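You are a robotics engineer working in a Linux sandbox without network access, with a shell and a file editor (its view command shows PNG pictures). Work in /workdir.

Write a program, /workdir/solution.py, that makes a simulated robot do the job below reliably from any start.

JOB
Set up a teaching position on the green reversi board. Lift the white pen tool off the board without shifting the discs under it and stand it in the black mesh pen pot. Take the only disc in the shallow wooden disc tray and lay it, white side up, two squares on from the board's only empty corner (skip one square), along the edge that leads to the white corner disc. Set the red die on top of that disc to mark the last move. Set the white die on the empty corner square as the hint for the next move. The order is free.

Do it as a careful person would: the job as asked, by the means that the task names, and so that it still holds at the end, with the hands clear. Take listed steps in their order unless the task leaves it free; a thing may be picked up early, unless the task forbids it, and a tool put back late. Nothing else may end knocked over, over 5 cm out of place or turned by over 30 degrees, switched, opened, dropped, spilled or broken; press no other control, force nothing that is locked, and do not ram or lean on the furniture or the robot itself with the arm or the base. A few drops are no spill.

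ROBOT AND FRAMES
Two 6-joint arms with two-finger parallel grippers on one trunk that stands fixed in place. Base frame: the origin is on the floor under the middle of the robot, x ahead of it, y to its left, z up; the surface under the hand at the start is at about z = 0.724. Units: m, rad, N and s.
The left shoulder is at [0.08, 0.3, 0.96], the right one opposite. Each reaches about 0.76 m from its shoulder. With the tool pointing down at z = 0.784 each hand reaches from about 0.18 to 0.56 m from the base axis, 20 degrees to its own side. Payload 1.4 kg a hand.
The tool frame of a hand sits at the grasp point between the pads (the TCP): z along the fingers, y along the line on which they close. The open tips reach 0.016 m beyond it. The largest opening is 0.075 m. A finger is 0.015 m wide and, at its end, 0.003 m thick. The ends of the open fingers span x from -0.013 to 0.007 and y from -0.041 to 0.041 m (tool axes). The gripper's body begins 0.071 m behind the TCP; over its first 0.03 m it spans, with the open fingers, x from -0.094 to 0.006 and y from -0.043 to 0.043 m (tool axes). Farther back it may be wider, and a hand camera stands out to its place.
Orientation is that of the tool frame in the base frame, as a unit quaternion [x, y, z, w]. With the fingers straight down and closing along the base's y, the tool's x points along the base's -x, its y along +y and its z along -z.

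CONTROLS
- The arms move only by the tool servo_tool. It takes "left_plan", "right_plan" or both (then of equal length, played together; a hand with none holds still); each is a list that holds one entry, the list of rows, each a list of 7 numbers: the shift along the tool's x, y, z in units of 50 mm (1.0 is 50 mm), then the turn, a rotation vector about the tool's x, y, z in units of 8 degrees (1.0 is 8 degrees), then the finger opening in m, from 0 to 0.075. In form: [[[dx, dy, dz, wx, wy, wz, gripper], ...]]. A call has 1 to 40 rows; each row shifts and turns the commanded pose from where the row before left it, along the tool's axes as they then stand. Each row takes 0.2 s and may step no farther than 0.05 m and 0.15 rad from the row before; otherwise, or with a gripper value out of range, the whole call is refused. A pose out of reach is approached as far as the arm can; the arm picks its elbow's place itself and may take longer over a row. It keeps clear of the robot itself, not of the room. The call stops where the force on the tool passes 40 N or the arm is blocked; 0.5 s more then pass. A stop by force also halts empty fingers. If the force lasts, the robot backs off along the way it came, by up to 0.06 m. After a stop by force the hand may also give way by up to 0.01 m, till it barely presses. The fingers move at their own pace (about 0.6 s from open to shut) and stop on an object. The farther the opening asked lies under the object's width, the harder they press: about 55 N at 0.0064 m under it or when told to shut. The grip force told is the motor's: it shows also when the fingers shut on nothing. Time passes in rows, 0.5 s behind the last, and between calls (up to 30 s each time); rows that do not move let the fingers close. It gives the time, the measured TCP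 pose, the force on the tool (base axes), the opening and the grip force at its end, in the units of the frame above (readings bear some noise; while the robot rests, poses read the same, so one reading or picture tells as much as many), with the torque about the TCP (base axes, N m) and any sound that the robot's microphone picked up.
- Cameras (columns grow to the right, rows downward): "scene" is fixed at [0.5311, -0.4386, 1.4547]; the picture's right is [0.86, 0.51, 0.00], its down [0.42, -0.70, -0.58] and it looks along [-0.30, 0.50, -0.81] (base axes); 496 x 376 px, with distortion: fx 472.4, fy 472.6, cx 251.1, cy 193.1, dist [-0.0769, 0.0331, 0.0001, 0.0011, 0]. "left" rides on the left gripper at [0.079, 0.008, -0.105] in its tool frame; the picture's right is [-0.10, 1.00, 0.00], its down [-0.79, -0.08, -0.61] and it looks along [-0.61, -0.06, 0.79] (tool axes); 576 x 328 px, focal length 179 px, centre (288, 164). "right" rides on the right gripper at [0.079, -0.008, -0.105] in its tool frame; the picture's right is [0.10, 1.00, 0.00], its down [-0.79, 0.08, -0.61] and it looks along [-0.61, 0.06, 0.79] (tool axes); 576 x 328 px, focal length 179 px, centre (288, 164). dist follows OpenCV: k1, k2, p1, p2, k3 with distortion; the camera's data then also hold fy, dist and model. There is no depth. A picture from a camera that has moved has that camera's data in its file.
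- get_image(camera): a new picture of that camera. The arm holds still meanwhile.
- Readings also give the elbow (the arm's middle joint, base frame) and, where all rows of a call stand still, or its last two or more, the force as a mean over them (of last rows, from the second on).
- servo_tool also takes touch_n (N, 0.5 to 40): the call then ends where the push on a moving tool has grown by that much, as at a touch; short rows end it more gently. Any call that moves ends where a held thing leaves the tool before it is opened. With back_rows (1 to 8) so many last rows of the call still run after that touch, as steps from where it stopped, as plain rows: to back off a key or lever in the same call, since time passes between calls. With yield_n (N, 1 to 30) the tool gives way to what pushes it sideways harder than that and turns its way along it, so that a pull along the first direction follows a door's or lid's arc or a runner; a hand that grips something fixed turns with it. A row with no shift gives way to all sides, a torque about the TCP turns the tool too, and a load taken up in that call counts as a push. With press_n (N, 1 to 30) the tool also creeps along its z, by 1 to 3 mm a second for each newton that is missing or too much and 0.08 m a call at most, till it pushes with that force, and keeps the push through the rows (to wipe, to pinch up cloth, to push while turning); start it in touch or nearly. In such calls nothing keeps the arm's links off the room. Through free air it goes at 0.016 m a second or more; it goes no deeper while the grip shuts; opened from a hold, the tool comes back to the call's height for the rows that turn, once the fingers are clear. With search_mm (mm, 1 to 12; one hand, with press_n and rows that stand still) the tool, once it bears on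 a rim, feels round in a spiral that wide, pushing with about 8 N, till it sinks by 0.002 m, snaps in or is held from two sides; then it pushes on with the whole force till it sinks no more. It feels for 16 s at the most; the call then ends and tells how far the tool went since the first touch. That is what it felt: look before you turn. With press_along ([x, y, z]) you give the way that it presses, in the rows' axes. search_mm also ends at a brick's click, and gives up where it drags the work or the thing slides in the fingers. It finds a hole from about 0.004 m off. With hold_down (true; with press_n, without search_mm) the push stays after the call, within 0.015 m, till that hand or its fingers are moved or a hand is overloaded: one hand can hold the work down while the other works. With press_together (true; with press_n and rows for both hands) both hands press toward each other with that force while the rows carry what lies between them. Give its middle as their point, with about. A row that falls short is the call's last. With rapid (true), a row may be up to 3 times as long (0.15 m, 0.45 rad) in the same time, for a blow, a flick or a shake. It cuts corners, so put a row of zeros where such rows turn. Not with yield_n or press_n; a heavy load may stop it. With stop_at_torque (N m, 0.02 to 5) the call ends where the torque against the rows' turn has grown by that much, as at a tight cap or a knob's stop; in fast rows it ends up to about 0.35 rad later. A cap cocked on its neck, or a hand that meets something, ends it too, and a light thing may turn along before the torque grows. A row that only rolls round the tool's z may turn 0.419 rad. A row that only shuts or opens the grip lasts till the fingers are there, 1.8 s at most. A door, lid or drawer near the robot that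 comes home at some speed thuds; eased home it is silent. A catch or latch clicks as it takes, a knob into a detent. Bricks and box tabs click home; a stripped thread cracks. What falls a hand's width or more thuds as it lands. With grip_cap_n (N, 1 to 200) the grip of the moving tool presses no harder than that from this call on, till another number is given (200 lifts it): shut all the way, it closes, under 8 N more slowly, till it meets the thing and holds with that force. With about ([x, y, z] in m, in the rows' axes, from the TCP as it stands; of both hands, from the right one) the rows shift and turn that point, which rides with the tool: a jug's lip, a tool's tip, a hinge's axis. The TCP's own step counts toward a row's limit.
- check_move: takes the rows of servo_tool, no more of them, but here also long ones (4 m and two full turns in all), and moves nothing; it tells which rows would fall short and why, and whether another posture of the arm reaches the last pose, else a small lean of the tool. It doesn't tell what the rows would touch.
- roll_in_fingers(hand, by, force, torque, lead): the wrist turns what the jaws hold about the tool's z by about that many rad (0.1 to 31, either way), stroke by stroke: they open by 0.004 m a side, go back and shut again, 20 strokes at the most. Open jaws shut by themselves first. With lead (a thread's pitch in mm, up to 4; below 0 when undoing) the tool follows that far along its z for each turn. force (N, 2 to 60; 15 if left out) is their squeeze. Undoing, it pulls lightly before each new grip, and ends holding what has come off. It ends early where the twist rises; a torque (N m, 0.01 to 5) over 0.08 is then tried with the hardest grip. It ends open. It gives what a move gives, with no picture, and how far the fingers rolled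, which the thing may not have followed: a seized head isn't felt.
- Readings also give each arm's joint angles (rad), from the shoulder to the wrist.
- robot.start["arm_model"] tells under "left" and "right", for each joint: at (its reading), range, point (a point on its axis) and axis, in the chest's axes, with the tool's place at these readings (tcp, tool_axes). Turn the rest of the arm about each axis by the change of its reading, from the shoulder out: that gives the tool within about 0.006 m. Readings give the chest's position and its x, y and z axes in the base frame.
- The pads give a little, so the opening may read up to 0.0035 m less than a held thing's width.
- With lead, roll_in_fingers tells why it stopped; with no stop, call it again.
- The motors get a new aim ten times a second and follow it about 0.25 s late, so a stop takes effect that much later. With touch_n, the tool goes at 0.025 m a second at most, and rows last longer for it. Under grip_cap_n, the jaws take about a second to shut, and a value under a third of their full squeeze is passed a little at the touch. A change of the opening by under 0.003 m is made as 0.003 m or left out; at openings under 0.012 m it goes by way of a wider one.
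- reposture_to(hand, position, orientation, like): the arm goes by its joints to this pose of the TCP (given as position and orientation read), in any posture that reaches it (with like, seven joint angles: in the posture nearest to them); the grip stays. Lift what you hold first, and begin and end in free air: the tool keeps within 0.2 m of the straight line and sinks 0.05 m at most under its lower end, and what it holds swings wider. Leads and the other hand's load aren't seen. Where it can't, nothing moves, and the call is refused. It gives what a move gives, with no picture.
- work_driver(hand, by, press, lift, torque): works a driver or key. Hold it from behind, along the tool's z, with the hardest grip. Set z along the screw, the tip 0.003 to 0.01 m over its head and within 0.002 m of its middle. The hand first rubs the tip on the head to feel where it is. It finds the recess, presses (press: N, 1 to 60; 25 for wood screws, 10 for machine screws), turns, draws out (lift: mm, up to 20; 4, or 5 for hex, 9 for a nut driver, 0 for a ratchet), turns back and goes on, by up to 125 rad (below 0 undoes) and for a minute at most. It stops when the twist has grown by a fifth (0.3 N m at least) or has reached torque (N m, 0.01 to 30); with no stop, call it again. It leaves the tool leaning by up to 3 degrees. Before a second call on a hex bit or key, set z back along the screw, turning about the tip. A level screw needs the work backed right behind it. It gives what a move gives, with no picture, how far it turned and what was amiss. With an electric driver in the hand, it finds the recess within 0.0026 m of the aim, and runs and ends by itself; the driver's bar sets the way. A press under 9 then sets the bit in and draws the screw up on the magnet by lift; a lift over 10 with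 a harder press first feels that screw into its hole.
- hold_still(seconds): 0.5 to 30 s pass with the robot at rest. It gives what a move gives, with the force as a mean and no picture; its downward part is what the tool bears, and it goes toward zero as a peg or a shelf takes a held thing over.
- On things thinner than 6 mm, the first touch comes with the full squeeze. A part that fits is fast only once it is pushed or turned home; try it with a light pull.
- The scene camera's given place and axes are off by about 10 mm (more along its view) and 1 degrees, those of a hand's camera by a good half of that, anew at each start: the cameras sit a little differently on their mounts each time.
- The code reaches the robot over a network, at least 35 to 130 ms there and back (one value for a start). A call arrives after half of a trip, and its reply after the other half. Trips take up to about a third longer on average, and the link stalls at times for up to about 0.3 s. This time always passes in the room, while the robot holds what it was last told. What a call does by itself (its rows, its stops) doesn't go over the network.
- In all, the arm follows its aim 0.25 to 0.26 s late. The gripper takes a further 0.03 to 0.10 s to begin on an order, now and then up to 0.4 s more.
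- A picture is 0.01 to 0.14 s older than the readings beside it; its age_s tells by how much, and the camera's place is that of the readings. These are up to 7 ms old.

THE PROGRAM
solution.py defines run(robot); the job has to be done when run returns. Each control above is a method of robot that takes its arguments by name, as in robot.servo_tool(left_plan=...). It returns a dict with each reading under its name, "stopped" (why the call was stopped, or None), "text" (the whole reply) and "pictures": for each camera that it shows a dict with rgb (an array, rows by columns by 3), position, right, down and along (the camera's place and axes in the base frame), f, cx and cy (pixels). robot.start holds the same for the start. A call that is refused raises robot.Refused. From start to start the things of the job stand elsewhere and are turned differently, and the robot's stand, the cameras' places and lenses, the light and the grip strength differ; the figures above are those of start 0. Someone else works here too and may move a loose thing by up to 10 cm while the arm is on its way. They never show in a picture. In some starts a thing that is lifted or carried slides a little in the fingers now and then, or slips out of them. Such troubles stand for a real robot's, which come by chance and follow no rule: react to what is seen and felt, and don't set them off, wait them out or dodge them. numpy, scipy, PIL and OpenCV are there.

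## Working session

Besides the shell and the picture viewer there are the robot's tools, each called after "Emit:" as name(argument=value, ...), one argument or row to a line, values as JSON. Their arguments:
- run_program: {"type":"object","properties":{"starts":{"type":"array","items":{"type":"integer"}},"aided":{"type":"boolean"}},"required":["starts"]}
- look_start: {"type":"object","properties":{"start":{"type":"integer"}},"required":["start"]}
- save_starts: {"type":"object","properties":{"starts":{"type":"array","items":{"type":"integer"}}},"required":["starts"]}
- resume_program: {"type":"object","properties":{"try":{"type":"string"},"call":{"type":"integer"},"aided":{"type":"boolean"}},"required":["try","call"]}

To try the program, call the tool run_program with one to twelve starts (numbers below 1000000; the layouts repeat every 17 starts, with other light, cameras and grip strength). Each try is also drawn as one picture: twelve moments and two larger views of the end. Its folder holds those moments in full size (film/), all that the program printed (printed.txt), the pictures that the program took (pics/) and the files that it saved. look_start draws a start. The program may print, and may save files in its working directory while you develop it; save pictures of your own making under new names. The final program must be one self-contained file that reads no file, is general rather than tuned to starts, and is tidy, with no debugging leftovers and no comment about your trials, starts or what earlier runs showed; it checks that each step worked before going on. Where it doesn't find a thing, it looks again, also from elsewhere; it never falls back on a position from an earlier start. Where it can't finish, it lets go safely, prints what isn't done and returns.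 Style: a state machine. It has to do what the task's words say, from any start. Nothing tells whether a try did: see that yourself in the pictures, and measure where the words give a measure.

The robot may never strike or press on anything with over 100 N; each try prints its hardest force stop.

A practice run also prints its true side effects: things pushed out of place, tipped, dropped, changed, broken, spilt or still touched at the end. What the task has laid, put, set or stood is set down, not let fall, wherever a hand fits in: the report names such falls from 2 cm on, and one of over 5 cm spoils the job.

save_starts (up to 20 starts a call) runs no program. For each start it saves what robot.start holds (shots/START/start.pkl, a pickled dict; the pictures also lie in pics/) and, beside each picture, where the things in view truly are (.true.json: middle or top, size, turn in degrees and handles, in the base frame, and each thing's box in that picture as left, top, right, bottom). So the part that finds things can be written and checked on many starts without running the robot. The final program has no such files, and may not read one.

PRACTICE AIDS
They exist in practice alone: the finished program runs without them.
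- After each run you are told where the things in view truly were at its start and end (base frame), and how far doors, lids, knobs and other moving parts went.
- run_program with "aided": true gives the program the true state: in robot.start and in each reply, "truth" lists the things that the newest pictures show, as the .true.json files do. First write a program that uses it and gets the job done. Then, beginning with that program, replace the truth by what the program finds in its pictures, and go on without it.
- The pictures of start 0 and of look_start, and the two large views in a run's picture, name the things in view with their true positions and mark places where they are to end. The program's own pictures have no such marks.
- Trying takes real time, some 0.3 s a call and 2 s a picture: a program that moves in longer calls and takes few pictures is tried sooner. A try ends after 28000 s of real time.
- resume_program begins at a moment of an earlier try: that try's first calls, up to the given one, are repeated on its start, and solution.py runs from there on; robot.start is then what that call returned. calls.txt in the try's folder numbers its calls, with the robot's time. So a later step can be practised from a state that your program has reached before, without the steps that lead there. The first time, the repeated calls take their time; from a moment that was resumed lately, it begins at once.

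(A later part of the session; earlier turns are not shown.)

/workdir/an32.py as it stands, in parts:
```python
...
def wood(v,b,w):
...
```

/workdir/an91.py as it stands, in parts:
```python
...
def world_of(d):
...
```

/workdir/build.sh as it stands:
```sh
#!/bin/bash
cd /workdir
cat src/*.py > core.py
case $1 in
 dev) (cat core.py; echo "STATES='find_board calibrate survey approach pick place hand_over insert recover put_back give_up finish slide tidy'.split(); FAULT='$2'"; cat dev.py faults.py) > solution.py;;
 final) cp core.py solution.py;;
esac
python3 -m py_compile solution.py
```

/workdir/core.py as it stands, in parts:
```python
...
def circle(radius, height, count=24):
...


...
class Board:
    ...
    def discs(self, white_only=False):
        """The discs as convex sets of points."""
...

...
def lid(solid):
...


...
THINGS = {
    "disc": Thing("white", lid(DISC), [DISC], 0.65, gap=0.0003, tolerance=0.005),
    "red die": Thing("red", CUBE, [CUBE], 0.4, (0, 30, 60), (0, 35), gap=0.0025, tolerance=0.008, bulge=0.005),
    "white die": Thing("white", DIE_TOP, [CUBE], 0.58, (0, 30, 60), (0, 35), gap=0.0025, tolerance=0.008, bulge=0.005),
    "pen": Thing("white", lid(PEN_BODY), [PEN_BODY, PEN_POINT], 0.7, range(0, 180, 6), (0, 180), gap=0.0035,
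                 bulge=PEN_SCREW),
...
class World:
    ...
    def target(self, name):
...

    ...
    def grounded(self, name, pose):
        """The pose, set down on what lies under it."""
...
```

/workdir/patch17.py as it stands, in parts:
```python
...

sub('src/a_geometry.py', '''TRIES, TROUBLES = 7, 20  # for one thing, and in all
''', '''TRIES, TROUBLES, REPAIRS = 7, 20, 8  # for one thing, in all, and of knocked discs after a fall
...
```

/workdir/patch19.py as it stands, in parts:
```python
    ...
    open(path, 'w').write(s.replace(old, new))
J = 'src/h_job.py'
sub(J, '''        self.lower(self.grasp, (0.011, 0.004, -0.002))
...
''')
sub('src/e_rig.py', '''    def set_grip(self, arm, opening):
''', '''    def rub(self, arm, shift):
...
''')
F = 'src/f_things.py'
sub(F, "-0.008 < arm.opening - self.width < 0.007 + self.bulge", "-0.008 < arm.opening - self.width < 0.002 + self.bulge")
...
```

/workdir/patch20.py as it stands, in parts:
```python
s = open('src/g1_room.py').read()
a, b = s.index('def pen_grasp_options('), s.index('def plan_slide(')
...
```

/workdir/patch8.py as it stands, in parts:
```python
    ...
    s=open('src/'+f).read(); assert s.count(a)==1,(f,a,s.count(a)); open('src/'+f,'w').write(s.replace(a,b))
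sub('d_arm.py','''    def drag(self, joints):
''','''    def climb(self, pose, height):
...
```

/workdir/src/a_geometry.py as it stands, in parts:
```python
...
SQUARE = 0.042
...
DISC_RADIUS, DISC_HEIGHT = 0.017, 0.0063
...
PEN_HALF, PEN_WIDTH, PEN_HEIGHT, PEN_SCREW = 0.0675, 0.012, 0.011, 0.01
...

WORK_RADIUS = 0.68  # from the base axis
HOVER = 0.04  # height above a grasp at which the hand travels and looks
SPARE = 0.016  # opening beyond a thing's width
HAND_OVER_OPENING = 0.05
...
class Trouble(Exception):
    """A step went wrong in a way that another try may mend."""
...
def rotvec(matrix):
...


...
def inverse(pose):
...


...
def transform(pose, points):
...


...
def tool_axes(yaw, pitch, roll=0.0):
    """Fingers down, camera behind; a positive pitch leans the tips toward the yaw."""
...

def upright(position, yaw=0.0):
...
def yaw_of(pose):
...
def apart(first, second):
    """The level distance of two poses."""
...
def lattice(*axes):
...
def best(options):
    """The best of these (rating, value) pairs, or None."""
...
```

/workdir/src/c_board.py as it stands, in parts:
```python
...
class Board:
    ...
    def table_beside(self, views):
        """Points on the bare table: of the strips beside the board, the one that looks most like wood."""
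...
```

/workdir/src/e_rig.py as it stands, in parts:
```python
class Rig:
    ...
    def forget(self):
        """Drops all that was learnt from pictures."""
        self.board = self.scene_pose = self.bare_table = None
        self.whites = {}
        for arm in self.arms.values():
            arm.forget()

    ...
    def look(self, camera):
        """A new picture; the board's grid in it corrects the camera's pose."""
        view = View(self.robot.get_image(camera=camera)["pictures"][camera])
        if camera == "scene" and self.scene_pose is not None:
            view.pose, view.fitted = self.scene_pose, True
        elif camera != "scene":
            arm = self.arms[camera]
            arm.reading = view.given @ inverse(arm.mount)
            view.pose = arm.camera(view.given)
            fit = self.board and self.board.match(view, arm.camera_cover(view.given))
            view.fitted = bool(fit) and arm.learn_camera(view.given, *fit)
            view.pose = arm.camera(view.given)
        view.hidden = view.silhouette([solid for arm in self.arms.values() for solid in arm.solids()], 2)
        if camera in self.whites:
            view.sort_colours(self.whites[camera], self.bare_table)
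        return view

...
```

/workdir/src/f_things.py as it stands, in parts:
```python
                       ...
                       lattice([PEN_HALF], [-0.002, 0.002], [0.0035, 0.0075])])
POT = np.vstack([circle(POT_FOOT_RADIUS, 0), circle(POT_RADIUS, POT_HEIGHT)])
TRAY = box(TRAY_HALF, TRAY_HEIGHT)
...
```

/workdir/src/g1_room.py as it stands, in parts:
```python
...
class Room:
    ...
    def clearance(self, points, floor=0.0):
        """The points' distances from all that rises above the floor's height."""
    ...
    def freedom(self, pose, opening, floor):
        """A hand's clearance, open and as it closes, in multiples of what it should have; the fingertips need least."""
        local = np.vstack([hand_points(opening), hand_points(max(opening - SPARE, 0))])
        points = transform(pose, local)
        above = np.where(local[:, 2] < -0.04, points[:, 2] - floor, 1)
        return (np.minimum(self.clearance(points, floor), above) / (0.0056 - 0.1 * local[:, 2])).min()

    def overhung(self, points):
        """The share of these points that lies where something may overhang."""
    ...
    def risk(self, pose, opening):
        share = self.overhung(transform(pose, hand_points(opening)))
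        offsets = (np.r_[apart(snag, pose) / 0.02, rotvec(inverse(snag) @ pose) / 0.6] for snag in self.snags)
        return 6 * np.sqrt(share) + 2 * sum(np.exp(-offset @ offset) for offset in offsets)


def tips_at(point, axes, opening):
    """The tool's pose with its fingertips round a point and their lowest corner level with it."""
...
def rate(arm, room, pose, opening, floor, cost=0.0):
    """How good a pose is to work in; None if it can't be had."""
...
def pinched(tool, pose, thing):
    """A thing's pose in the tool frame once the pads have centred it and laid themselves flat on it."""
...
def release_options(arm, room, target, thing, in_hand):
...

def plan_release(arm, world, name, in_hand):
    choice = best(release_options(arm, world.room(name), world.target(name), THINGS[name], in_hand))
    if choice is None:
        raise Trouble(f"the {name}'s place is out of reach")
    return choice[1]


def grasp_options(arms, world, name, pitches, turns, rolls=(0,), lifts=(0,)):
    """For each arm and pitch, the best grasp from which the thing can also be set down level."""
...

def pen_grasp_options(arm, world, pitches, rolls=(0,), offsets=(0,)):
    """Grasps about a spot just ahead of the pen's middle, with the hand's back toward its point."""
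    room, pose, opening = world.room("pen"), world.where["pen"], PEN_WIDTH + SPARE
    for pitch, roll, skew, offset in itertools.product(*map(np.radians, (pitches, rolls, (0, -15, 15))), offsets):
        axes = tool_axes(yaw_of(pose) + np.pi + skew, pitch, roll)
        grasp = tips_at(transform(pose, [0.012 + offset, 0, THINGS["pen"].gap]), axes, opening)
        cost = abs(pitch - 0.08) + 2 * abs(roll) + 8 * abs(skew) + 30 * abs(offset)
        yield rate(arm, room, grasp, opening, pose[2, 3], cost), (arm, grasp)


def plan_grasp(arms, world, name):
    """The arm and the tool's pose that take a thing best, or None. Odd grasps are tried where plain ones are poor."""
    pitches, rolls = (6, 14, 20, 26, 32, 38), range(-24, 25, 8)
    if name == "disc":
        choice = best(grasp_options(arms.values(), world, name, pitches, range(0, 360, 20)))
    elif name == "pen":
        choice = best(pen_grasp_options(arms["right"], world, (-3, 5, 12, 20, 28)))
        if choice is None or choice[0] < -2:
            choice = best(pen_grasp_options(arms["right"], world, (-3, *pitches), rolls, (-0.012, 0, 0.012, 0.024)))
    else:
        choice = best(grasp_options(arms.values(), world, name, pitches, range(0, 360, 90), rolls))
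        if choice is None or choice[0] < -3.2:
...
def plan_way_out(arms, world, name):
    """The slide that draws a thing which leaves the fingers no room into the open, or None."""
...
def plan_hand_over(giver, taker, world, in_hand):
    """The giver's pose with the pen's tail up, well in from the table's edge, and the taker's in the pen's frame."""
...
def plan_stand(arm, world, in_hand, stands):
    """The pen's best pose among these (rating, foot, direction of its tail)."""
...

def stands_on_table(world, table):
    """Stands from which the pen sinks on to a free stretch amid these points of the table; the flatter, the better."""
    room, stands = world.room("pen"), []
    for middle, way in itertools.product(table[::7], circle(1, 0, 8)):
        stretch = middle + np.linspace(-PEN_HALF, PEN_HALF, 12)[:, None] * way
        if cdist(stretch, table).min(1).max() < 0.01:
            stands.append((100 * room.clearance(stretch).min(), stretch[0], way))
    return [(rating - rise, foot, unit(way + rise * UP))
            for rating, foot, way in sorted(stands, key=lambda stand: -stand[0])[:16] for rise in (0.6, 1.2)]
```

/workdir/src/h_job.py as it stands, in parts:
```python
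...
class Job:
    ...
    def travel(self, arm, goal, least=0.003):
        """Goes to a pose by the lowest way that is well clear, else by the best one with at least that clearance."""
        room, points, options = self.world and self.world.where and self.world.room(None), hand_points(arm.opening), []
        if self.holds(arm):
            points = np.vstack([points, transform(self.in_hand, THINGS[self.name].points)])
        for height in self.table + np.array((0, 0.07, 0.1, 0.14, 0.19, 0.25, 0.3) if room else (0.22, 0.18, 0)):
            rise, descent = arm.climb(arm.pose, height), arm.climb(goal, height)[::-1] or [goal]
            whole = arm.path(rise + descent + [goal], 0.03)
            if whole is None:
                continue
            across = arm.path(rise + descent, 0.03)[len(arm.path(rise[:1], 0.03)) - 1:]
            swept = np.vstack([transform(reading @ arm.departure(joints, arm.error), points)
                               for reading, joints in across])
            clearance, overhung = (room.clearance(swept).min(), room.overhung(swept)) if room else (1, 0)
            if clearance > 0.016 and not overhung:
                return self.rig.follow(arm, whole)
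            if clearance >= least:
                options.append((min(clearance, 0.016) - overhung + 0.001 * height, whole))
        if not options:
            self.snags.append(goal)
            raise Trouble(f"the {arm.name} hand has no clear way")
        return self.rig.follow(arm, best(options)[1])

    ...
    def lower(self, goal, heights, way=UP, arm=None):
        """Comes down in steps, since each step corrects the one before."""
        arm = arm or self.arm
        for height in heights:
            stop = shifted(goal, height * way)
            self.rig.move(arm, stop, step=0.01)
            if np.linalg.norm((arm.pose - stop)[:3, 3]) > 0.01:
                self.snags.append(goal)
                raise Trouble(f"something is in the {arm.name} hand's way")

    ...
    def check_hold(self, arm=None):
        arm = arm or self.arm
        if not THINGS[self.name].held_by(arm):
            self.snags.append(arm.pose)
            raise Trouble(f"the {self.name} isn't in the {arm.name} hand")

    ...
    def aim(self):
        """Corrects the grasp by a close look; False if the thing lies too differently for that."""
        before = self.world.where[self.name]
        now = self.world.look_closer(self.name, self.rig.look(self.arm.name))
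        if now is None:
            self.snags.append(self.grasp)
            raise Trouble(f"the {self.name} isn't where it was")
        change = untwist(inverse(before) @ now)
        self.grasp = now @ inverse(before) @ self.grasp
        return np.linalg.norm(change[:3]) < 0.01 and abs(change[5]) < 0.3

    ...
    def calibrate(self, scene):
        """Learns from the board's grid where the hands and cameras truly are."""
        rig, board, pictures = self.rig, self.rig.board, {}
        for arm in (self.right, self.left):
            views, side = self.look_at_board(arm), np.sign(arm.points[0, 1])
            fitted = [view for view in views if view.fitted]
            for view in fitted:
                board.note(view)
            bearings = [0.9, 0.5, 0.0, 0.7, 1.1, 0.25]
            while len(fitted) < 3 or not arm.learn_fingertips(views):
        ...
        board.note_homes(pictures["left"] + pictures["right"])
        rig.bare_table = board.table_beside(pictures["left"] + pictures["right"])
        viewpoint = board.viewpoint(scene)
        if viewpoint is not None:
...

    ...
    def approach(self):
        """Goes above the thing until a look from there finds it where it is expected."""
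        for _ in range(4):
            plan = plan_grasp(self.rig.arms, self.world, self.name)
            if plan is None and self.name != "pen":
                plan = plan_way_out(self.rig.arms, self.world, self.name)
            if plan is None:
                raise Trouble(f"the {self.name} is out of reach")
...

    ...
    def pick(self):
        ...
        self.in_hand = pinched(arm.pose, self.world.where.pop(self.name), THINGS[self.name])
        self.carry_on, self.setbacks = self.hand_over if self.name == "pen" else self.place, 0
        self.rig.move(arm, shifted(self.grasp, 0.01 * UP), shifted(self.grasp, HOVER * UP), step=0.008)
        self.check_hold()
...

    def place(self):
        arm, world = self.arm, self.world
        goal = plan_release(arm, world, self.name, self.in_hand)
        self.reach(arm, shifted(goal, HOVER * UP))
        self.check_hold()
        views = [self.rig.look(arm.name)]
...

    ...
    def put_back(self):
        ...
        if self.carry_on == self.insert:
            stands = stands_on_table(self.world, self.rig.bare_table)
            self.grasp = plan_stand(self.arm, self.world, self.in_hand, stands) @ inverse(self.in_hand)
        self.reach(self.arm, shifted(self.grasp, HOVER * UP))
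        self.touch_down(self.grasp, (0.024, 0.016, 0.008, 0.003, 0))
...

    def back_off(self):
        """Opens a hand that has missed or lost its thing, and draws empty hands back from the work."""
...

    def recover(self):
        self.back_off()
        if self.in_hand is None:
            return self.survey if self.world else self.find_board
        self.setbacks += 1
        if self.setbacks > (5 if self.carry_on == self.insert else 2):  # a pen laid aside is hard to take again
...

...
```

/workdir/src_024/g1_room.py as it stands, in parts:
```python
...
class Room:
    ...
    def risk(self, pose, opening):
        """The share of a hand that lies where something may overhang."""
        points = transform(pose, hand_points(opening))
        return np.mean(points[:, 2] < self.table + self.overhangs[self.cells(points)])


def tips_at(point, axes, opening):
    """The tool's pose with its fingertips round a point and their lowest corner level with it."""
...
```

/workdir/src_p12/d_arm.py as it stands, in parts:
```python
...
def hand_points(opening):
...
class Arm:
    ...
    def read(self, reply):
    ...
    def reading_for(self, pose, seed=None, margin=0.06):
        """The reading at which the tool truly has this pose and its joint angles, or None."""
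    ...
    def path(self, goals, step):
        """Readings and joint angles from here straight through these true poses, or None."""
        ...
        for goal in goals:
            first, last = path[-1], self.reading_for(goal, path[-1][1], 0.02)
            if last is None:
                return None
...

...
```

```bash
cd /workdir && cp -r src src_p20 && cat > patch21.py <<'EOF'
def sub(f,a,b):
    p='src/'+f; s=open(p).read(); assert s.count(a)==1,(f,a,s.count(a)); open(p,'w').write(s.replace(a,b))
sub('a_geometry.py','''WORK_RADIUS = 0.68  # from the base axis
''','''WORK_RADIUS = 0.68  # from the base axis
TRUNK_FRONT = 0.195  # the arms keep a hand ahead of this x
''')
sub('g1_room.py','''        """A hand's clearance, open and as it closes, in multiples of what it should have; the fingertips need least."""''',
'''        """A hand's clearance, open and closing, in multiples of what it should have; the fingertips need least."""''')
sub('g1_room.py','''        share = self.overhung(transform(pose, hand_points(opening)))
        offsets = (np.r_[apart(snag, pose) / 0.02, rotvec(inverse(snag) @ pose) / 0.6] for snag in self.snags)
        return 6 * np.sqrt(share) + 2 * sum(np.exp(-offset @ offset) for offset in offsets)
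''','''        points = transform(pose, hand_points(opening))
        offsets = (np.r_[apart(snag, pose) / 0.02, rotvec(inverse(snag) @ pose) / 0.6] for snag in self.snags)
        return (6 * np.sqrt(self.overhung(points)) + 100 * max(TRUNK_FRONT - points[:, 0].min(), 0)
                + 2 * sum(np.exp(-offset @ offset) for offset in offsets))
''')
sub('g1_room.py','''def plan_release(arm, world, name, in_hand):
    choice = best(release_options(arm, world.room(name), world.target(name), THINGS[name], in_hand))
    if choice is None:
        raise Trouble(f"the {name}'s place is out of reach")
    return choice[1]


''','')
sub('g1_room.py','''def pen_grasp_options(arm, world, pitches, rolls=(0,), offsets=(0,)):
    """Grasps about a spot just ahead of the pen's middle, with the hand's back toward its point."""
    room, pose, opening = world.room("pen"), world.where["pen"], PEN_WIDTH + SPARE
    for pitch, roll, skew, offset in itertools.product(*map(np.radians, (pitches, rolls, (0, -15, 15))), offsets):
        axes = tool_axes(yaw_of(pose) + np.pi + skew, pitch, roll)
        grasp = tips_at(transform(pose, [0.012 + offset, 0, THINGS["pen"].gap]), axes, opening)
        cost = abs(pitch - 0.08) + 2 * abs(roll) + 8 * abs(skew) + 30 * abs(offset)
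        yield rate(arm, room, grasp, opening, pose[2, 3], cost), (arm, grasp)


def plan_grasp(arms, world, name):
    """The arm and the tool's pose that take a thing best, or None. Odd grasps are tried where plain ones are poor."""
    pitches, rolls = (6, 14, 20, 26, 32, 38), range(-24, 25, 8)
    if name == "disc":
        choice = best(grasp_options(arms.values(), world, name, pitches, range(0, 360, 20)))
    elif name == "pen":
        choice = best(pen_grasp_options(arms["right"], world, (-3, 5, 12, 20, 28)))
        if choice is None or choice[0] < -2:
            choice = best(pen_grasp_options(arms["right"], world, (-3, *pitches), rolls, (-0.012, 0, 0.012, 0.024)))
    else:
''','''def pen_grasp_options(arm, room, pose, turn=np.pi, pitches=(-3, 5, 12, 20, 28), rolls=(0,), offsets=(0,)):
    """Grasps about a spot just ahead of the pen's middle; half a turn puts the hand's back toward its point."""
    for pitch, roll, skew, offset in itertools.product(*map(np.radians, (pitches, rolls, (0, -15, 15))), offsets):
        axes = tool_axes(yaw_of(pose) + turn + skew, pitch, roll)
        grasp = tips_at(transform(pose, [0.012 + offset, 0, THINGS["pen"].gap]), axes, PEN_WIDTH + SPARE)
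        cost = abs(pitch - 0.08) + 2 * abs(roll) + 8 * abs(skew) + 30 * abs(offset)
        yield rate(arm, room, grasp, PEN_WIDTH + SPARE, pose[2, 3], cost), (arm, grasp)


def relay_options(arm, giver, world, in_hand):
    """Ways to lay the pen on one of the board's middle discs so that the giver can take it the right way round."""
    room = world.room("pen")
    for disc in transform(world.board.pose, lattice(*[[-SQUARE / 2, SQUARE / 2]] * 2, [DISC_HEIGHT])):
        for rating, pose in release_options(arm, room, disc, THINGS["pen"], in_hand):
            take = rating and best(pen_grasp_options(giver, room, pose @ in_hand, pitches=(5, 20)))
            yield take and rating + take[0], pose


def plan_release(arms, arm, world, name, in_hand):
    choice = best(relay_options(arm, arms["right"], world, in_hand) if name == "pen" else
                  release_options(arm, world.room(name), world.target(name), THINGS[name], in_hand))
    if choice is None:
        raise Trouble(f"the {name}'s place is out of reach")
    return choice[1]


def plan_grasp(arms, world, name):
    """The arm and the tool's pose that take a thing best, or None. Odd grasps are tried where plain ones are poor."""
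    pitches, rolls = (6, 14, 20, 26, 32, 38), range(-24, 25, 8)
    if name == "disc":
        choice = best(grasp_options(arms.values(), world, name, pitches, range(0, 360, 20)))
    elif name == "pen":
        room, pose, odd = world.room(name), world.where[name], ((-3, *pitches), rolls, (-0.012, 0, 0.012, 0.024))
        choice = best(pen_grasp_options(arms["right"], room, pose))
        if choice is None or choice[0] < -2:
            choice = best(pen_grasp_options(arms["right"], room, pose, np.pi, *odd))
        if choice is None or choice[0] < -4:
            choice = best(option for arm, turn in itertools.product(arms.values(), (0, np.pi))
                          for option in pen_grasp_options(arm, room, pose, turn, *odd))
    else:
''')
sub('h_job.py','''        self.carry_on, self.setbacks = self.hand_over if self.name == "pen" else self.place, 0
''','''        ready_to_pass = self.name == "pen" and arm is self.right and self.in_hand[0, 0] > 0
        self.carry_on, self.setbacks = self.hand_over if ready_to_pass else self.place, 0
''')
sub('h_job.py','''    def place(self):
        arm, world = self.arm, self.world
        goal = plan_release(arm, world, self.name, self.in_hand)
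''','''    def place(self):
        """Sets the disc or a die in its place, or lays down a pen that can't be handed over as it is held."""
        arm, world = self.arm, self.world
        goal = plan_release(self.rig.arms, arm, world, self.name, self.in_hand)
''')
sub('h_job.py','''                self.snags.append(goal)
                raise Trouble(f"something is in''','''                raise Trouble(f"something is in''')
sub('h_job.py','''            self.snags.append(arm.pose)
            raise Trouble(f"the {self.name} isn't in the''','''            raise Trouble(f"the {self.name} isn't in the''')
sub('h_job.py','''            self.snags.append(self.grasp)
''','')
sub('h_job.py','''    def recover(self):
        self.back_off()
''','''    def recover(self):
        if self.arm:
            self.snags.append(self.arm.pose)
        self.back_off()
''')
sub('d_arm.py','''            first, last = path[-1], self.reading_for(goal, path[-1][1], 0.02)
''','''            first, last = path[-1], self.reading_for(goal, path[-1][1], 0.02) or self.reading_for(goal, self.home)
''')
EOF
python3 patch21.py && ./build.sh dev resumed && cat > an98.py <<'EOF'
from an91 import *
import collections
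def job(d):
    w,arms,V=world_of(d); R=np.random.default_rng(int(d[-4:])); res=[]
    for a in arms.values(): a.joints=a.home.copy()
    last=w.where.pop('pen')
    for n in ('disc','red die','white die'): w.where[n]=upright(w.target(n))
    todo=[w.grounded('pen',last)] if d[-4:] in('2113','2119') else []
    while len(res)<6:
        yaw=np.radians(R.uniform(-180,180))
        p=todo.pop() if todo else w.grounded('pen',w.board.pose@upright([R.uniform(-0.17,0.1),R.uniform(-0.15,0.35),0],yaw))
        line=transform(p,np.linspace([-PEN_HALF,0,0],[PEN_HALF,0,0],20)); w.where.pop('pen',None)
        if w.room(None).clearance(line,p[2,3]+0.002).min()<0.003: continue
        w.where['pen']=p; t0=time.time()
        g=plan_grasp(arms,w,'pen')
        if not g: res.append('NONE(%.2f %.2f %d)'%(*p[:2,3],np.degrees(yaw))); continue
        ih=pinched(g[1],p,THINGS['pen']); del w.where['pen']; s=''
        if not (g[0] is arms['right'] and ih[0,0]>0):
            s='relay-'+g[0].name[0]
            try: p=plan_release(arms,g[0],w,'pen',ih)@ih
            except Trouble: res.append(s+'-NOPLACE'); continue
            w.where['pen']=p; g=plan_grasp(arms,w,'pen'); ih=pinched(g[1],p,THINGS['pen']); del w.where['pen']
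            if not (g[0] is arms['right'] and ih[0,0]>0): res.append(s+'-AGAIN'); continue
            s+='%.0fs'%(time.time()-t0)
        try: o,t=plan_hand_over(arms['right'],arms['left'],w,ih); res.append(s or 'ok')
        except Trouble: res.append(s+'NOMEET')
    return d[5:]+' '+' '.join(res)
with Pool(2) as p:
    for r in p.imap(job,sorted(glob.glob('runs/038_*'))): print(r,flush=True)
EOF
python3 an98.py
```

```text
038_start2113 relay-r16s ok ok ok ok relay-l-NOPLACE
038_start2114 ok ok ok ok relay-r15s ok
038_start2115 ok ok ok ok ok ok
038_start2116 ok relay-l-NOPLACE NONE(0.46 0.00 -1) relay-l-NOPLACE ok relay-r19s
038_start2117 ok relay-r17s ok ok relay-r17s ok
038_start2118 ok ok ok ok ok ok
038_start2119 NONE(0.41 0.01 -139) ok relay-r20s ok ok ok
038_start2120 ok ok relay-r19s relay-r19s ok ok
038_start2121 relay-r17s ok relay-r20s relay-r15s ok relay-l-NOPLACE
038_start2122 ok ok ok ok ok ok
```

```bash
cd /workdir && cat src/c_board.py
```

```text
# ---------------------------------------------------------------- the board

class BoardMatch:
    """Finds a camera's pose in the board's frame: first by the green area, then by the grid lines."""

    def __init__(self, view, guess, empty):
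        self.view, self.guess = view, guess
        y, x = np.meshgrid(*[(np.arange(256) - 127.5) * 0.002] * 2, indexing="ij")
        i, j = (np.clip(np.floor(a / SQUARE + 4).astype(int), 0, 7) for a in (x, y))
        chance = np.where(np.hypot(x - (i - 3.5) * SQUARE, y - (j - 3.5) * SQUARE) < 0.018,
                          0.47 + 0.45 * empty[8 * i + j], 0.9)
        self.chance = np.where(np.maximum(abs(x), abs(y)) > 4 * SQUARE + 0.002, 0, chance).astype(np.float32)
        pixels = lattice(np.arange(2, view.size[0], 4), np.arange(2, view.size[1], 4))
        pixels = pixels[~view.hidden[pixels[:, 1], pixels[:, 0]]]
        self.rays = view.rays(pixels).astype(np.float32)
        near = np.flatnonzero(abs(self.hits([guess])[0]).max(1) < 0.27)
        near = near[::1 + len(near) // 3000]
        self.rays, self.green = self.rays[near], view.green[pixels[near, 1], pixels[near, 0]]

    def hits(self, poses):
        poses = np.asarray(poses, np.float32)
        rays = self.rays @ poses[:, :3, :3].transpose(0, 2, 1)
        return poses[:, None, :2, 3] + rays[..., :2] * poses[:, None, 2:3, 3] / np.maximum(-rays[..., 2:], 1e-3)

    def score(self, poses, softness):
        chance = sample(blur(self.chance, softness), np.clip(self.hits(poses) / 0.002 + 127.5, -9, 300))
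        return np.log(chance + 0.03) @ self.green + np.log(1 - 0.7 * chance) @ (1 - self.green)

    def search(self, cover):
        """Cross-entropy search round the guess, then the grid fit that agrees best with the green area."""
        def poses(trials):
            moves = np.tile(np.eye(4), (len(trials), 1, 1))
            moves[:, :3, :3], moves[:, :3, 3] = Rotation.from_rotvec(trials[:, 3:]).as_matrix(), trials[:, :3]
            return self.guess @ moves

        if self.green.sum() < 30:
            return None
        random, mean, weight = np.random.default_rng(0), np.zeros(6), np.linalg.inv(cover)
        for stage in range(14):
            trials = random.multivariate_normal(mean, cover, 300 if stage else 900)
            score = self.score(poses(trials), max(1, 8 - 0.7 * stage)) - 2 * (trials @ weight * trials).sum(1)
            elite = trials[np.argsort(-score)[:30]]
            cover = 0.8 * (elite - mean).T @ (elite - mean) / len(elite) + 0.15 * cover
            mean = elite.mean(0)
        fit = self.refine(poses(mean[None])[0])
        if fit is None:
            return None
        options = [shifted(fit[0], [i * SQUARE, j * SQUARE, 0]) for i in (0, -1, 1) for j in (0, -1, 1)]
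        choice = np.argmax(self.score(options, 1))
        return self.refine(options[choice]) if choice else fit

    def line_marks(self, pose, reach):
        """Points of the grid, the lines' normals in the picture, and where the lines are seen."""
        view = self.view
        spots = lattice(np.arange(-4, 5), (np.arange(-4, 4)[:, None] + np.linspace(0.12, 0.88, 6)).ravel(), [0])
        points = np.r_[spots, spots[:, [1, 0, 2]]] * SQUARE
        along = np.repeat([[0.0, 1, 0], [1, 0, 0]], len(spots), 0)
        pixels = view.project(points, pose)
        tangent = view.project(points + 0.002 * along, pose) - pixels
        normal = tangent[:, ::-1] * [1, -1] / (np.linalg.norm(tangent, axis=1)[:, None] + 1e-9)
        per_mm = abs(((view.project(points + 0.001 * along[:, [1, 0, 2]], pose) - pixels) * normal).sum(1))
        use = view.inside(pixels, 3) & (per_mm > 0.3)
        points, pixels, tangent, normal = points[use], pixels[use], tangent[use], normal[use]
        offsets = np.arange(-reach - 0.5, reach + 0.51, 0.5)
        middle = pixels[:, None] + offsets[:, None] * normal[:, None]
        side = (np.clip(2 * per_mm[use], 1.6, 4)[:, None] * normal)[:, None]

        def strip(image, places):
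            return sum(sample(image, places + k * tangent[:, None]) for k in (-1, 0, 1)) / 3

        light = np.log(blur(view.rgb[..., 1] + view.rgb[..., 2], 0.5) + 20)
        left, line, right = (strip(light, middle + k * side) for k in (-1, 0, 1))
        ridge = (left + right) / 2 - line
        on_felt = np.minimum(strip(view.green, middle - side), strip(view.green, middle + side)) > 0.8
        score = np.where(on_felt & (np.minimum(left, right) - line > ridge / 2), ridge, 0)[:, 1:-1]
        crest = score.argmax(1) + 1
        before, peak, after = (ridge[np.arange(len(crest)), crest + k] for k in (-1, 0, 1))
        good = (score.max(1) > 0.05) & (peak >= before) & (peak >= after)
        offset = offsets[crest] + 0.25 * (before - after) / np.minimum(before - 2 * peak + after, -1e-6)
        return points[good], normal[good], (pixels + offset[:, None] * normal)[good]

    def refine(self, start):
        """The pose that fits the grid lines and its information matrix, or None."""
        pose, prior = start, np.diag([1 / 0.02 ** 2] * 3 + [1 / 0.08 ** 2] * 3)
        for reach in (5, 3, 2, 1.5):
            points, normal, seen = self.line_marks(pose, reach)
            if len(points) < 20:
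                return None
            for stage in range(4):
                miss, rates = jacobian(
                    lambda d: ((self.view.project(points, pose @ twist(d)) - seen) * normal).sum(1), 6)
                weight = 1 / (1 + (miss / max(0.3, reach * 0.6 ** stage / 3)) ** 2) / 0.3 ** 2
                information = rates.T @ (rates * weight[:, None]) + prior
                pose = pose @ twist(-np.linalg.solve(
                    information, rates.T @ (weight * miss) + prior @ untwist(inverse(start) @ pose)))
        return (pose, information) if np.mean(abs(miss) < 0.6) > 0.85 else None


class Board:
    """The board's level pose, and what its squares hold."""

    CELLS = (lattice(range(8), range(8), [3.5]) - 3.5) * SQUARE

    def __init__(self, pose):
        self.pose = pose
        self.top = pose[2, 3]
        self.table = self.top - BOARD_HEIGHT
        self.votes, self.lights = [np.zeros(64)], [[] for _ in self.CELLS]
        self.homes = None  # where the discs lay at first, in the board's frame

    @classmethod
    def find(cls, view):
        """The board as this picture shows it, or None."""
        step, height = 0.004, TABLE_GUESS + BOARD_HEIGHT
        plane = lattice(np.arange(250) * step, np.arange(-175, 175) * step, [height])
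        green = sample(view.green - 0.15, view.project(plane)).reshape(250, 350)
        window, options = lattice(range(-62, 63), range(-62, 63), [0]) * step, []
        for yaw in np.radians(np.arange(-45, 45, 3)):
            square = abs(window @ rotation(yaw * UP)).max(1) < 4 * SQUARE
            match = cv2.filter2D(green, -1, square.reshape(125, 125).astype(np.float32),
                                 borderType=cv2.BORDER_CONSTANT)
            options.append((match.max(), upright(plane[match.argmax()], yaw)))
        guess = inverse(best(options)[1]) @ view.pose
        rates = jacobian(lambda d: untwist(inverse(guess) @ twist(d) @ guess), 6)[1]
        spread = np.array([0.008, 0.008, 0.02, 0.02, 0.02, 0.04])
        fit = BoardMatch(view, guess, np.zeros(64)).search(rates * spread ** 2 @ rates.T)
        if fit is None:
            return None
        seen = view.pose @ inverse(fit[0])
        board = cls(upright(seen[:3, 3], yaw_of(seen)))
        view.pose = board.pose @ fit[0]
        return board

    def viewpoint(self, view):
        """The camera's pose in the board's frame by a search of the whole picture, or None."""
        view = copy.copy(view)
        found = Board.find(view)
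        pose = found and inverse(found.pose) @ view.pose
        return pose if found and (self.occupancy(view, pose) * self.empty < 0).sum() < 5 else None

    def follow(self, view):
        """Goes along if a picture shows most of the board's squares elsewhere, and tells whether it does."""
        viewpoint = self.viewpoint(view)
        if viewpoint is None:
            return False
        cells = self.CELLS[self.occupancy(view, viewpoint) != 0]
        seen = view.ground(view.project(cells, viewpoint), self.top)
        moved = len(cells) > 45 and np.linalg.norm(seen - transform(self.pose, cells), axis=1).mean() > 0.003
        if moved:
            yaw = np.angle(np.vdot((cells - cells.mean(0)) @ [1, 1j, 0], seen @ [1, 1j, 0]))
            self.pose = upright(seen.mean(0), yaw) @ upright(-cells.mean(0))
        return moved

    @property
    def empty(self):
        """For each square: 1 if it is empty, -1 if it holds a disc, 0 if that isn't known."""
        return np.sign(np.sum(self.votes[-8:], 0))

    def around(self, view, pose, offsets, height):
        return view.project(self.CELLS[:, None] + lattice(offsets, offsets, [height]), pose)

    def occupancy(self, view, pose):
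        middle = self.around(view, pose, [-0.006, 0, 0.006], 0.003)
        felt = sample(view.green, middle).mean(1)
        corners = sample(view.green, self.around(view, pose, [-0.018, 0.018], 0)).mean(1)
        return np.select([felt > 0.7, (felt < 0.3) & (corners > 0.4) & view.inside(middle).all(1)], [1, -1], 0)

    def match(self, view, cover):
        """The camera's pose by the grid and its information matrix, or None."""
        matcher = BoardMatch(view, inverse(self.pose) @ view.pose, self.empty)
        sure = np.sqrt(np.diag(cover)[:3].sum()) < 0.004
        fit = (sure and matcher.refine(matcher.guess)) or matcher.search(2 * cover)
        if fit is None:
            return None
        agreement = self.occupancy(view, fit[0]) * self.empty
        if (agreement < 0).sum() > 1 + 0.08 * (agreement > 0).sum():
            return None
        return self.pose @ fit[0], fit[1]

    def note(self, view):
        pose = inverse(self.pose) @ view.pose
        faces = self.around(view, pose, [-0.009, 0, 0.009], DISC_HEIGHT)
        self.votes.append(self.occupancy(view, pose) * ~sample(np.float32(view.hidden), faces).any(1))
        for cell in np.flatnonzero(self.votes[-1] < 0):
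            self.lights[cell].append(np.sort(sample(view.rgb[..., 1], faces[cell]))[2])

    @property
    def light(self):
        """How bright the disc on each square looks in most pictures; NaN where none was seen."""
        return np.array([np.median(values) if values else np.nan for values in self.lights])

    def spots(self, views, homes):
        """Where the discs lie in the board's frame: each one at home, or in a clearly rounder gap in the felt."""
        plane = lattice(*[np.arange(-180, 181) * 0.001] * 2, [DISC_HEIGHT / 2])
        points, green, seen = transform(self.pose, plane), 0, 1e-9
        for view in views:
            pixels, rays = view.project(points), view.pose[:3, 3] - points
            weight = sample(np.float32(~view.hidden), pixels) * (rays[:, 2] / (rays ** 2).sum(1)) ** 3
            green, seen = green + weight * sample(view.green, pixels), seen + weight
        edge = np.linalg.norm(lattice(*[range(-24, 25)] * 2), axis=1).reshape(49, 49) * 0.001 - DISC_RADIUS
        kernel = edge * np.exp(-(edge / 0.003) ** 2) - 0.0002 * (edge < 0)
        match = cv2.filter2D((green / seen).reshape(361, 361), -1, kernel).ravel()
        return plane[(match - 8 * cdist(homes, plane)).argmax(1)]

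    def note_homes(self, views):
        self.homes = self.spots(views, self.CELLS[self.empty < 0] + DISC_HEIGHT / 2 * UP)

    def strays(self, views):
        """The top of each disc that has left its home, and its way back; the farthest first."""
        spots = self.spots(views, self.homes)
        tops, ways = transform(self.pose, spots + DISC_HEIGHT / 2 * UP), (self.homes - spots) @ self.pose[:3, :3].T
        lengths = np.linalg.norm(ways, axis=1)
        return [(tops[disc], ways[disc]) for disc in np.argsort(-lengths) if lengths[disc] > 0.004]

    def white_in(self, views):
        """The colour that the white discs have in these pictures."""
        faces = (self.CELLS[self.empty < 0][:, None] + circle(0.007, DISC_HEIGHT, 6)).reshape(-1, 3)
        colours = np.vstack([sample(view.rgb, view.project(transform(self.pose, faces))) for view in views])
        colours = colours[colours.min(1) > 0.85 * np.percentile(colours.min(1), 95)]
        return np.median(colours[colours.max(1) <= np.percentile(colours.max(1), 50)], 0)

    def table_beside(self, views):
        """Points on the bare table: of the strips beside the board, the one that looks most like wood."""
        def warmth(points):
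            seen = [sample(np.float32(~view.hidden), view.project(points)) for view in views]
            warm = [sample(view.rgb, view.project(points)) @ [1, 0, -1] for view in views]
            return np.mean(np.sum(np.multiply(seen, warm), 0) / np.maximum(np.sum(seen, 0), 1))

        strip = lattice(np.arange(-0.16, 0.17, 0.008), BOARD_HALF + np.arange(0.02, 0.22, 0.008), [-BOARD_HEIGHT])
        strips = [transform(self.pose @ upright([0, 0, 0], quarter * np.pi / 2), strip) for quarter in range(4)]
        return max(strips, key=warmth)

    def solid(self):
        return transform(self.pose, box([BOARD_HALF] * 2, BOARD_HEIGHT + BOARD_RIM) - BOARD_HEIGHT * UP)

    def discs(self, white_only=False):
        """The discs as convex sets of points."""
        chosen = self.empty <= 0
        if white_only:
            chosen &= ~(self.light < 0.75 * np.nanpercentile(self.light, 90))
        return [transform(self.pose, cell + DISC) for cell in self.CELLS[chosen]]

    def targets(self):
        """The only empty corner and the square two on toward the white corner, or None."""
        corners = [corner for corner in (0, 7, 56, 63) if self.empty[corner] > 0]
        if len(corners) != 1:
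            return None
        light, corner = self.light, corners[0]
        dark, bright = sorted([corner ^ 7, corner ^ 56], key=lambda other: light[other])
        if not light[bright] - light[dark] > 60:
            return None
        return corner, corner + (bright - corner) * 2 // 7
```

```bash
cd /workdir && cat > patch22.py <<'EOF'
def sub(f,a,b):
    p='src/'+f; s=open(p).read(); assert s.count(a)==1,(f,a,s.count(a)); open(p,'w').write(s.replace(a,b))
sub('g1_room.py','''    """Ways to lay the pen on one of the board's middle discs so that the giver can take it the right way round."""
    room = world.room("pen")
    for disc in transform(world.board.pose, lattice(*[[-SQUARE / 2, SQUARE / 2]] * 2, [DISC_HEIGHT])):
        for rating, pose in release_options(arm, room, disc, THINGS["pen"], in_hand):
            take = rating and best(pen_grasp_options(giver, room, pose @ in_hand, pitches=(5, 20)))
            yield take and rating + take[0], pose
''','''    """Ways to lay the pen on a disc well within reach so that the giver can take it the right way round."""
    room, tops = world.room("pen"), np.array([lid(disc).mean(0) for disc in world.board.discs()])
    strain = abs(cdist(tops[:, :2], [arm.points[0, :2], giver.points[0, :2]]) - 0.38).max(1)
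    for top in tops[np.argsort(strain)[:6]]:
        for rating, pose in release_options(arm, room, top, THINGS["pen"], in_hand):
            pen = pose @ in_hand
            stretch = np.linspace(*transform(pen, [[-PEN_HALF, 0, 0], [PEN_HALF, 0, 0]]), 12)
            if rating is not None and room.clearance(stretch, top[2]).min() > PEN_WIDTH:
                take = best(pen_grasp_options(giver, room, pen, pitches=(5, 20)))
                yield take and rating + take[0], pose
''')
EOF
python3 patch22.py && ./build.sh dev resumed && sed -i 's/while len(res)<6/while len(res)<8/' an98.py && python3 an98.py
```

```text
038_start2113 relay-r17s ok ok ok ok relay-l18s relay-l18s ok
038_start2114 ok ok ok ok relay-r16s ok ok relay-r16s
038_start2115 ok ok ok ok ok ok ok relay-r18s
038_start2116 ok relay-l8s NONE(0.46 0.00 -1) relay-l17s ok relay-r17s ok ok
038_start2117 ok relay-r17s ok ok relay-r16s ok ok ok
038_start2118 ok ok ok ok ok ok relay-r20s ok
038_start2119 NONE(0.41 0.01 -139) ok relay-r19s ok ok ok relay-r18s relay-r18s
038_start2120 ok ok relay-r17s relay-r19s ok ok relay-r19s relay-l18s
038_start2121 relay-r16s ok relay-r19s relay-r15s ok relay-l-NOPLACE relay-l-NOPLACE ok
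038_start2122 ok ok ok ok ok ok relay-r16s ok
```

```bash
cd /workdir && cat > an99.py <<'EOF'
from an91 import *
for d in ('runs/038_start2119','runs/038_start2121'):
    w,arms,V=world_of(d)
    for a in arms.values(): a.joints=a.home.copy()
    print(d,'board',w.board.pose[:3,3].round(3),np.degrees(yaw_of(w.board.pose)).round(), {n:transform(inverse(w.board.pose),p[:3,3]).round(3).tolist() for n,p in w.where.items()}, np.degrees(yaw_of(w.where['pen'])))
    tops=np.array([lid(disc).mean(0) for disc in w.board.discs()]); D=cdist(tops[:,:2],[arms['left'].points[0,:2],arms['right'].points[0,:2]]); k=np.argsort(abs(D-0.38).max(1))[:6]; print(D[k].round(2).tolist(), transform(inverse(w.board.pose),tops[k])[:,:2].round(3).tolist())
    print(V[-1].raw['pen'])
EOF
python3 an99.py; ls runs/038_start2119 runs/038_start2119/film
```

```text
runs/038_start2119 board [ 0.5 -0.2  0.8] -0.0 {'tray': [-0.13, 0.34, -0.024], 'pot': [-0.04, 0.48, -0.024], 'disc': [-0.067, 0.145, 0.0], 'red die': [-0.069, 0.144, 0.006], 'white die': [-0.148, 0.147, 0.0], 'pen': [-0.07, 0.204, -0.024]} -2.2970643782584017
[[0.5, 0.38], [0.51, 0.32], [0.53, 0.35], [0.54, 0.3], [0.55, 0.45], [0.56, 0.39]] [[-0.105, 0.105], [-0.147, 0.063], [-0.105, 0.063], [-0.147, 0.021], [-0.021, 0.105], [-0.063, 0.063]]
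{'name': 'pen tool', 'centre': [0.4, 0.014, 0.735], 'size': [0.135, 0.02, 0.011], 'yaw': -2.0, 'tilt': 90, 'foot_top_z': [0.724, 0.745]}
runs/038_start2121 board [ 0.6 -0.2  0.8] 0.0 {'tray': [-0.13, 0.34, -0.024], 'pot': [-0.038, 0.484, -0.024], 'disc': [-0.063, 0.147, 0.0], 'red die': [-0.061, 0.146, 0.006], 'white die': [-0.148, 0.147, 0.0], 'pen': [-0.043, 0.494, -0.023]} 19.271216887383467
[[0.6, 0.44], [0.6, 0.39], [0.63, 0.43], [0.64, 0.38], [0.66, 0.47], [0.66, 0.52]] [[-0.105, 0.105], [-0.147, 0.063], [-0.105, 0.063], [-0.147, 0.021], [-0.063, 0.063], [-0.021, 0.105]]
{'name': 'pen tool', 'centre': [0.527, 0.254, 0.786], 'size': [0.135, 0.02, 0.011], 'yaw': 19.0, 'tilt': 58, 'foot_top_z': [0.725, 0.847]}
runs/038_start2119:
calls.txt
film
film.png
log.pkl
pics
printed.txt
solution.py
trace.txt

runs/038_start2119/film:
00_0s.png
01_34s.png
02_80s.png
03_129s.png
04_174s.png
05_248s.png
06_317s.png
07_430s.png
08_501s.png
09_575s.png
10_638s.png
11_683s.png
```

```bash
cd /workdir && grep -n "bare_table" src/*.py && cat > patch23.py <<'EOF'
def sub(f,a,b):
    p='src/'+f; s=open(p).read(); assert s.count(a)==1,(f,a,s.count(a)); open(p,'w').write(s.replace(a,b))
sub('g1_room.py','''    """Ways to lay the pen on a disc well within reach so that the giver can take it the right way round."""
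    room, tops = world.room("pen"), np.array([lid(disc).mean(0) for disc in world.board.discs()])
    strain = abs(cdist(tops[:, :2], [arm.points[0, :2], giver.points[0, :2]]) - 0.38).max(1)
    for top in tops[np.argsort(strain)[:6]]:
        for rating, pose in release_options(arm, room, top, THINGS["pen"], in_hand):
            pen = pose @ in_hand
            stretch = np.linspace(*transform(pen, [[-PEN_HALF, 0, 0], [PEN_HALF, 0, 0]]), 12)
            if rating is not None and room.clearance(stretch, top[2]).min() > PEN_WIDTH:
                take = best(pen_grasp_options(giver, room, pen, pitches=(5, 20)))
''','''    """Ways to lay the pen on a free spot, well within reach, so that the giver can take it the right way round."""
    room, spots = world.room("pen"), [*world.board.bare_table[::7], *(lid(d).mean(0) for d in world.board.discs())]
    spots = np.array([spot for spot in spots if room.clearance(spot[None], spot[2]) > 0.03])
    strain = abs(cdist(spots[:, :2], [arm.points[0, :2], giver.points[0, :2]]) - 0.38).max(1)
    for spot in spots[np.argsort(strain)[:12]]:
        for rating, pose in release_options(arm, room, spot, THINGS["pen"], in_hand):
            stretch = transform(pose @ in_hand, PEN_AXIS)
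            if rating is not None and room.clearance(stretch, spot[2]).min() > PEN_WIDTH:
                take = best(pen_grasp_options(giver, room, pose @ in_hand, pitches=(5, 20)))
''')
sub('g1_room.py','''def stands_on_table(world, table):
    """Stands from which the pen sinks on to a free stretch amid these points of the table; the flatter, the better."""
    room, stands = world.room("pen"), []
    for middle, way in itertools.product(table[::7], circle(1, 0, 8)):
        stretch = middle + np.linspace(-PEN_HALF, PEN_HALF, 12)[:, None] * way
''','''def stands_on_table(world):
    """Stands from which the pen sinks on to a free stretch of the table; the flatter, the better."""
    room, table, stands = world.room("pen"), world.board.bare_table, []
    for middle, way in itertools.product(table[::7], circle(1, 0, 8)):
        stretch = middle + PEN_AXIS[:, :1] * way
''')
sub('f_things.py','''POT = np.vstack''','''PEN_AXIS = lattice(np.linspace(-PEN_HALF, PEN_HALF, 12), [0], [0])
POT = np.vstack''')
sub('h_job.py','''            stands = stands_on_table(self.world, self.rig.bare_table)
            self.grasp = plan_stand(self.arm, self.world, self.in_hand, stands) @ inverse(self.in_hand)
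''','''            pen = plan_stand(self.arm, self.world, self.in_hand, stands_on_table(self.world))
            self.grasp = pen @ inverse(self.in_hand)
''')
sub('h_job.py','''        rig.bare_table = board.table_beside(pictures["left"] + pictures["right"])
''','''        board.note_table(pictures["left"] + pictures["right"])
''')
sub('h_job.py','''            plan = plan_grasp(self.rig.arms, self.world, self.name)
            if plan is None and self.name != "pen":
                plan = plan_way_out(self.rig.arms, self.world, self.name)
''','''            plan = plan_grasp(arms, self.world, self.name) or plan_way_out(arms, self.world, self.name)
''')
sub('h_job.py','''where it is expected."""
''','''where it is expected."""
        arms = self.rig.arms
''')
sub('e_rig.py','self.board = self.scene_pose = self.bare_table = None','self.board = self.scene_pose = None')
sub('e_rig.py','self.bare_table)','self.board.bare_table)')
sub('c_board.py','''        self.homes = None  # where the discs lay at first, in the board's frame
''','''        self.homes = None  # where the discs lay at first, in the board's frame
        self.bare_table = None  # points, in the base frame
''')
sub('c_board.py','''    def table_beside(self, views):
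        """Points on the bare table: of the strips beside the board, the one that looks most like wood."""''','''    def note_table(self, views):
        """Finds the bare table: of the strips beside the board, the one that looks most like wood."""''')
sub('c_board.py','''        return max(strips, key=warmth)''','''        self.bare_table = max(strips, key=warmth)''')
EOF
python3 patch23.py && ./build.sh dev resumed && cat logs.py
```

```text
src/e_rig.py:11:        self.board = self.scene_pose = self.bare_table = None
src/e_rig.py:82:            view.sort_colours(self.whites[camera], self.bare_table)
src/h_job.py:175:        rig.bare_table = board.table_beside(pictures["left"] + pictures["right"])
src/h_job.py:327:            stands = stands_on_table(self.world, self.rig.bare_table)
from core import *
import pickle,glob,sys,time
np.set_printoptions(precision=1,suppress=True,linewidth=220)
def load(d):
    L=pickle.load(open(d+'/log.pkl','rb')); b=Board(L['board']['pose']); b.__dict__.update(L['board']); V=[]
    for e in L['views']:
        v=View(e['pic']); v.__dict__.update({k:x for k,x in e.items() if k not in('pic','hidden')})
        v.hidden=np.unpackbits(e['hidden']).reshape(v.size[::-1])>0; V.append(v)
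    b.votes,b.lights=[np.zeros(64)],[[] for _ in range(64)]
    cal=[v for v in V if v.state=='calibrate'][:13]
    for v in cal[:1]+[v for v in cal[1:] if v.fitted][:8]:
        if v.camera=='scene': v.pose=[u for u in V if u.camera=='scene'][-1].pose
        b.note(v)
    b.__dict__.pop('light',None)
    return V,b,L['arms']
def zoom(v,centre,half,scale,solids=(),lines=(),gamma=0.8,hidden=False):
    c=np.round(v.project(centre)).astype(int); img=v.rgb[...,::-1]
    img=(255*(img/255)**gamma).astype(np.uint8)
    if hidden: img=img.copy(); img[v.hidden,0]=200
    M=np.float32([[scale,0,(half-c[0])*scale],[0,scale,(half-c[1])*scale]])
    out=cv2.warpAffine(img,M,(int(2*half*scale),)*2,flags=cv2.INTER_CUBIC)
    for s,col in solids:
        p=(v.project(s)-c+half)*scale; h=cv2.convexHull(np.round(p*8).astype(np.int32)); cv2.polylines(out,[h],True,col,1,cv2.LINE_AA,3)
    for s,col in lines:
        p=(v.project(s)-c+half)*scale; cv2.polylines(out,[np.round(p*8).astype(np.int32)],False,col,1,cv2.LINE_AA,3)
    cv2.putText(out,'%d %s'%(v.call,v.camera),(3,14),0,0.5,(0,255,255),1); return out
def sheet(tiles,cols,f='v/m.png'):
    h=max(t.shape[0] for t in tiles); w=max(t.shape[1] for t in tiles); M=np.zeros((-(-len(tiles)//cols)*h,cols*w,3),np.uint8)
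    for k,t in enumerate(tiles): M[k//cols*h:k//cols*h+t.shape[0],k%cols*w:k%cols*w+t.shape[1]]=t
    cv2.imwrite(f,M)
def paint(V,b):
    W={c:b.white_in([v for v in V if v.camera==c and v.state=='calibrate' and v.fitted]) for c in('left','right')}
    W['scene']=b.white_in([v for v in V if v.camera=='scene' and v.fitted][:1])
    T=b.table_beside([v for v in V if v.state=='calibrate' and v.fitted and v.camera!='scene'])
    for v in V:
        if v.camera in W: v.sort_colours(W[v.camera],T)
    return W
RUNS=['runs/009_start%d'%s for s in (1,3,7,10,14)]+sorted(glob.glob('runs/011_start*'))

def load_any(d):
    L=pickle.load(open(d+'/log.pkl','rb')); b=Board(L['board']['pose']); b.__dict__.update(L['board']); V=[]
    for e in L['views']:
        v=View(e['pic']); v.__dict__.update({k:x for k,x in e.items() if k not in('pic','hidden')})
        v.hidden=np.unpackbits(e['hidden']).reshape(v.size[::-1])>0; V.append(v)
    return V,b,L['arms']
```

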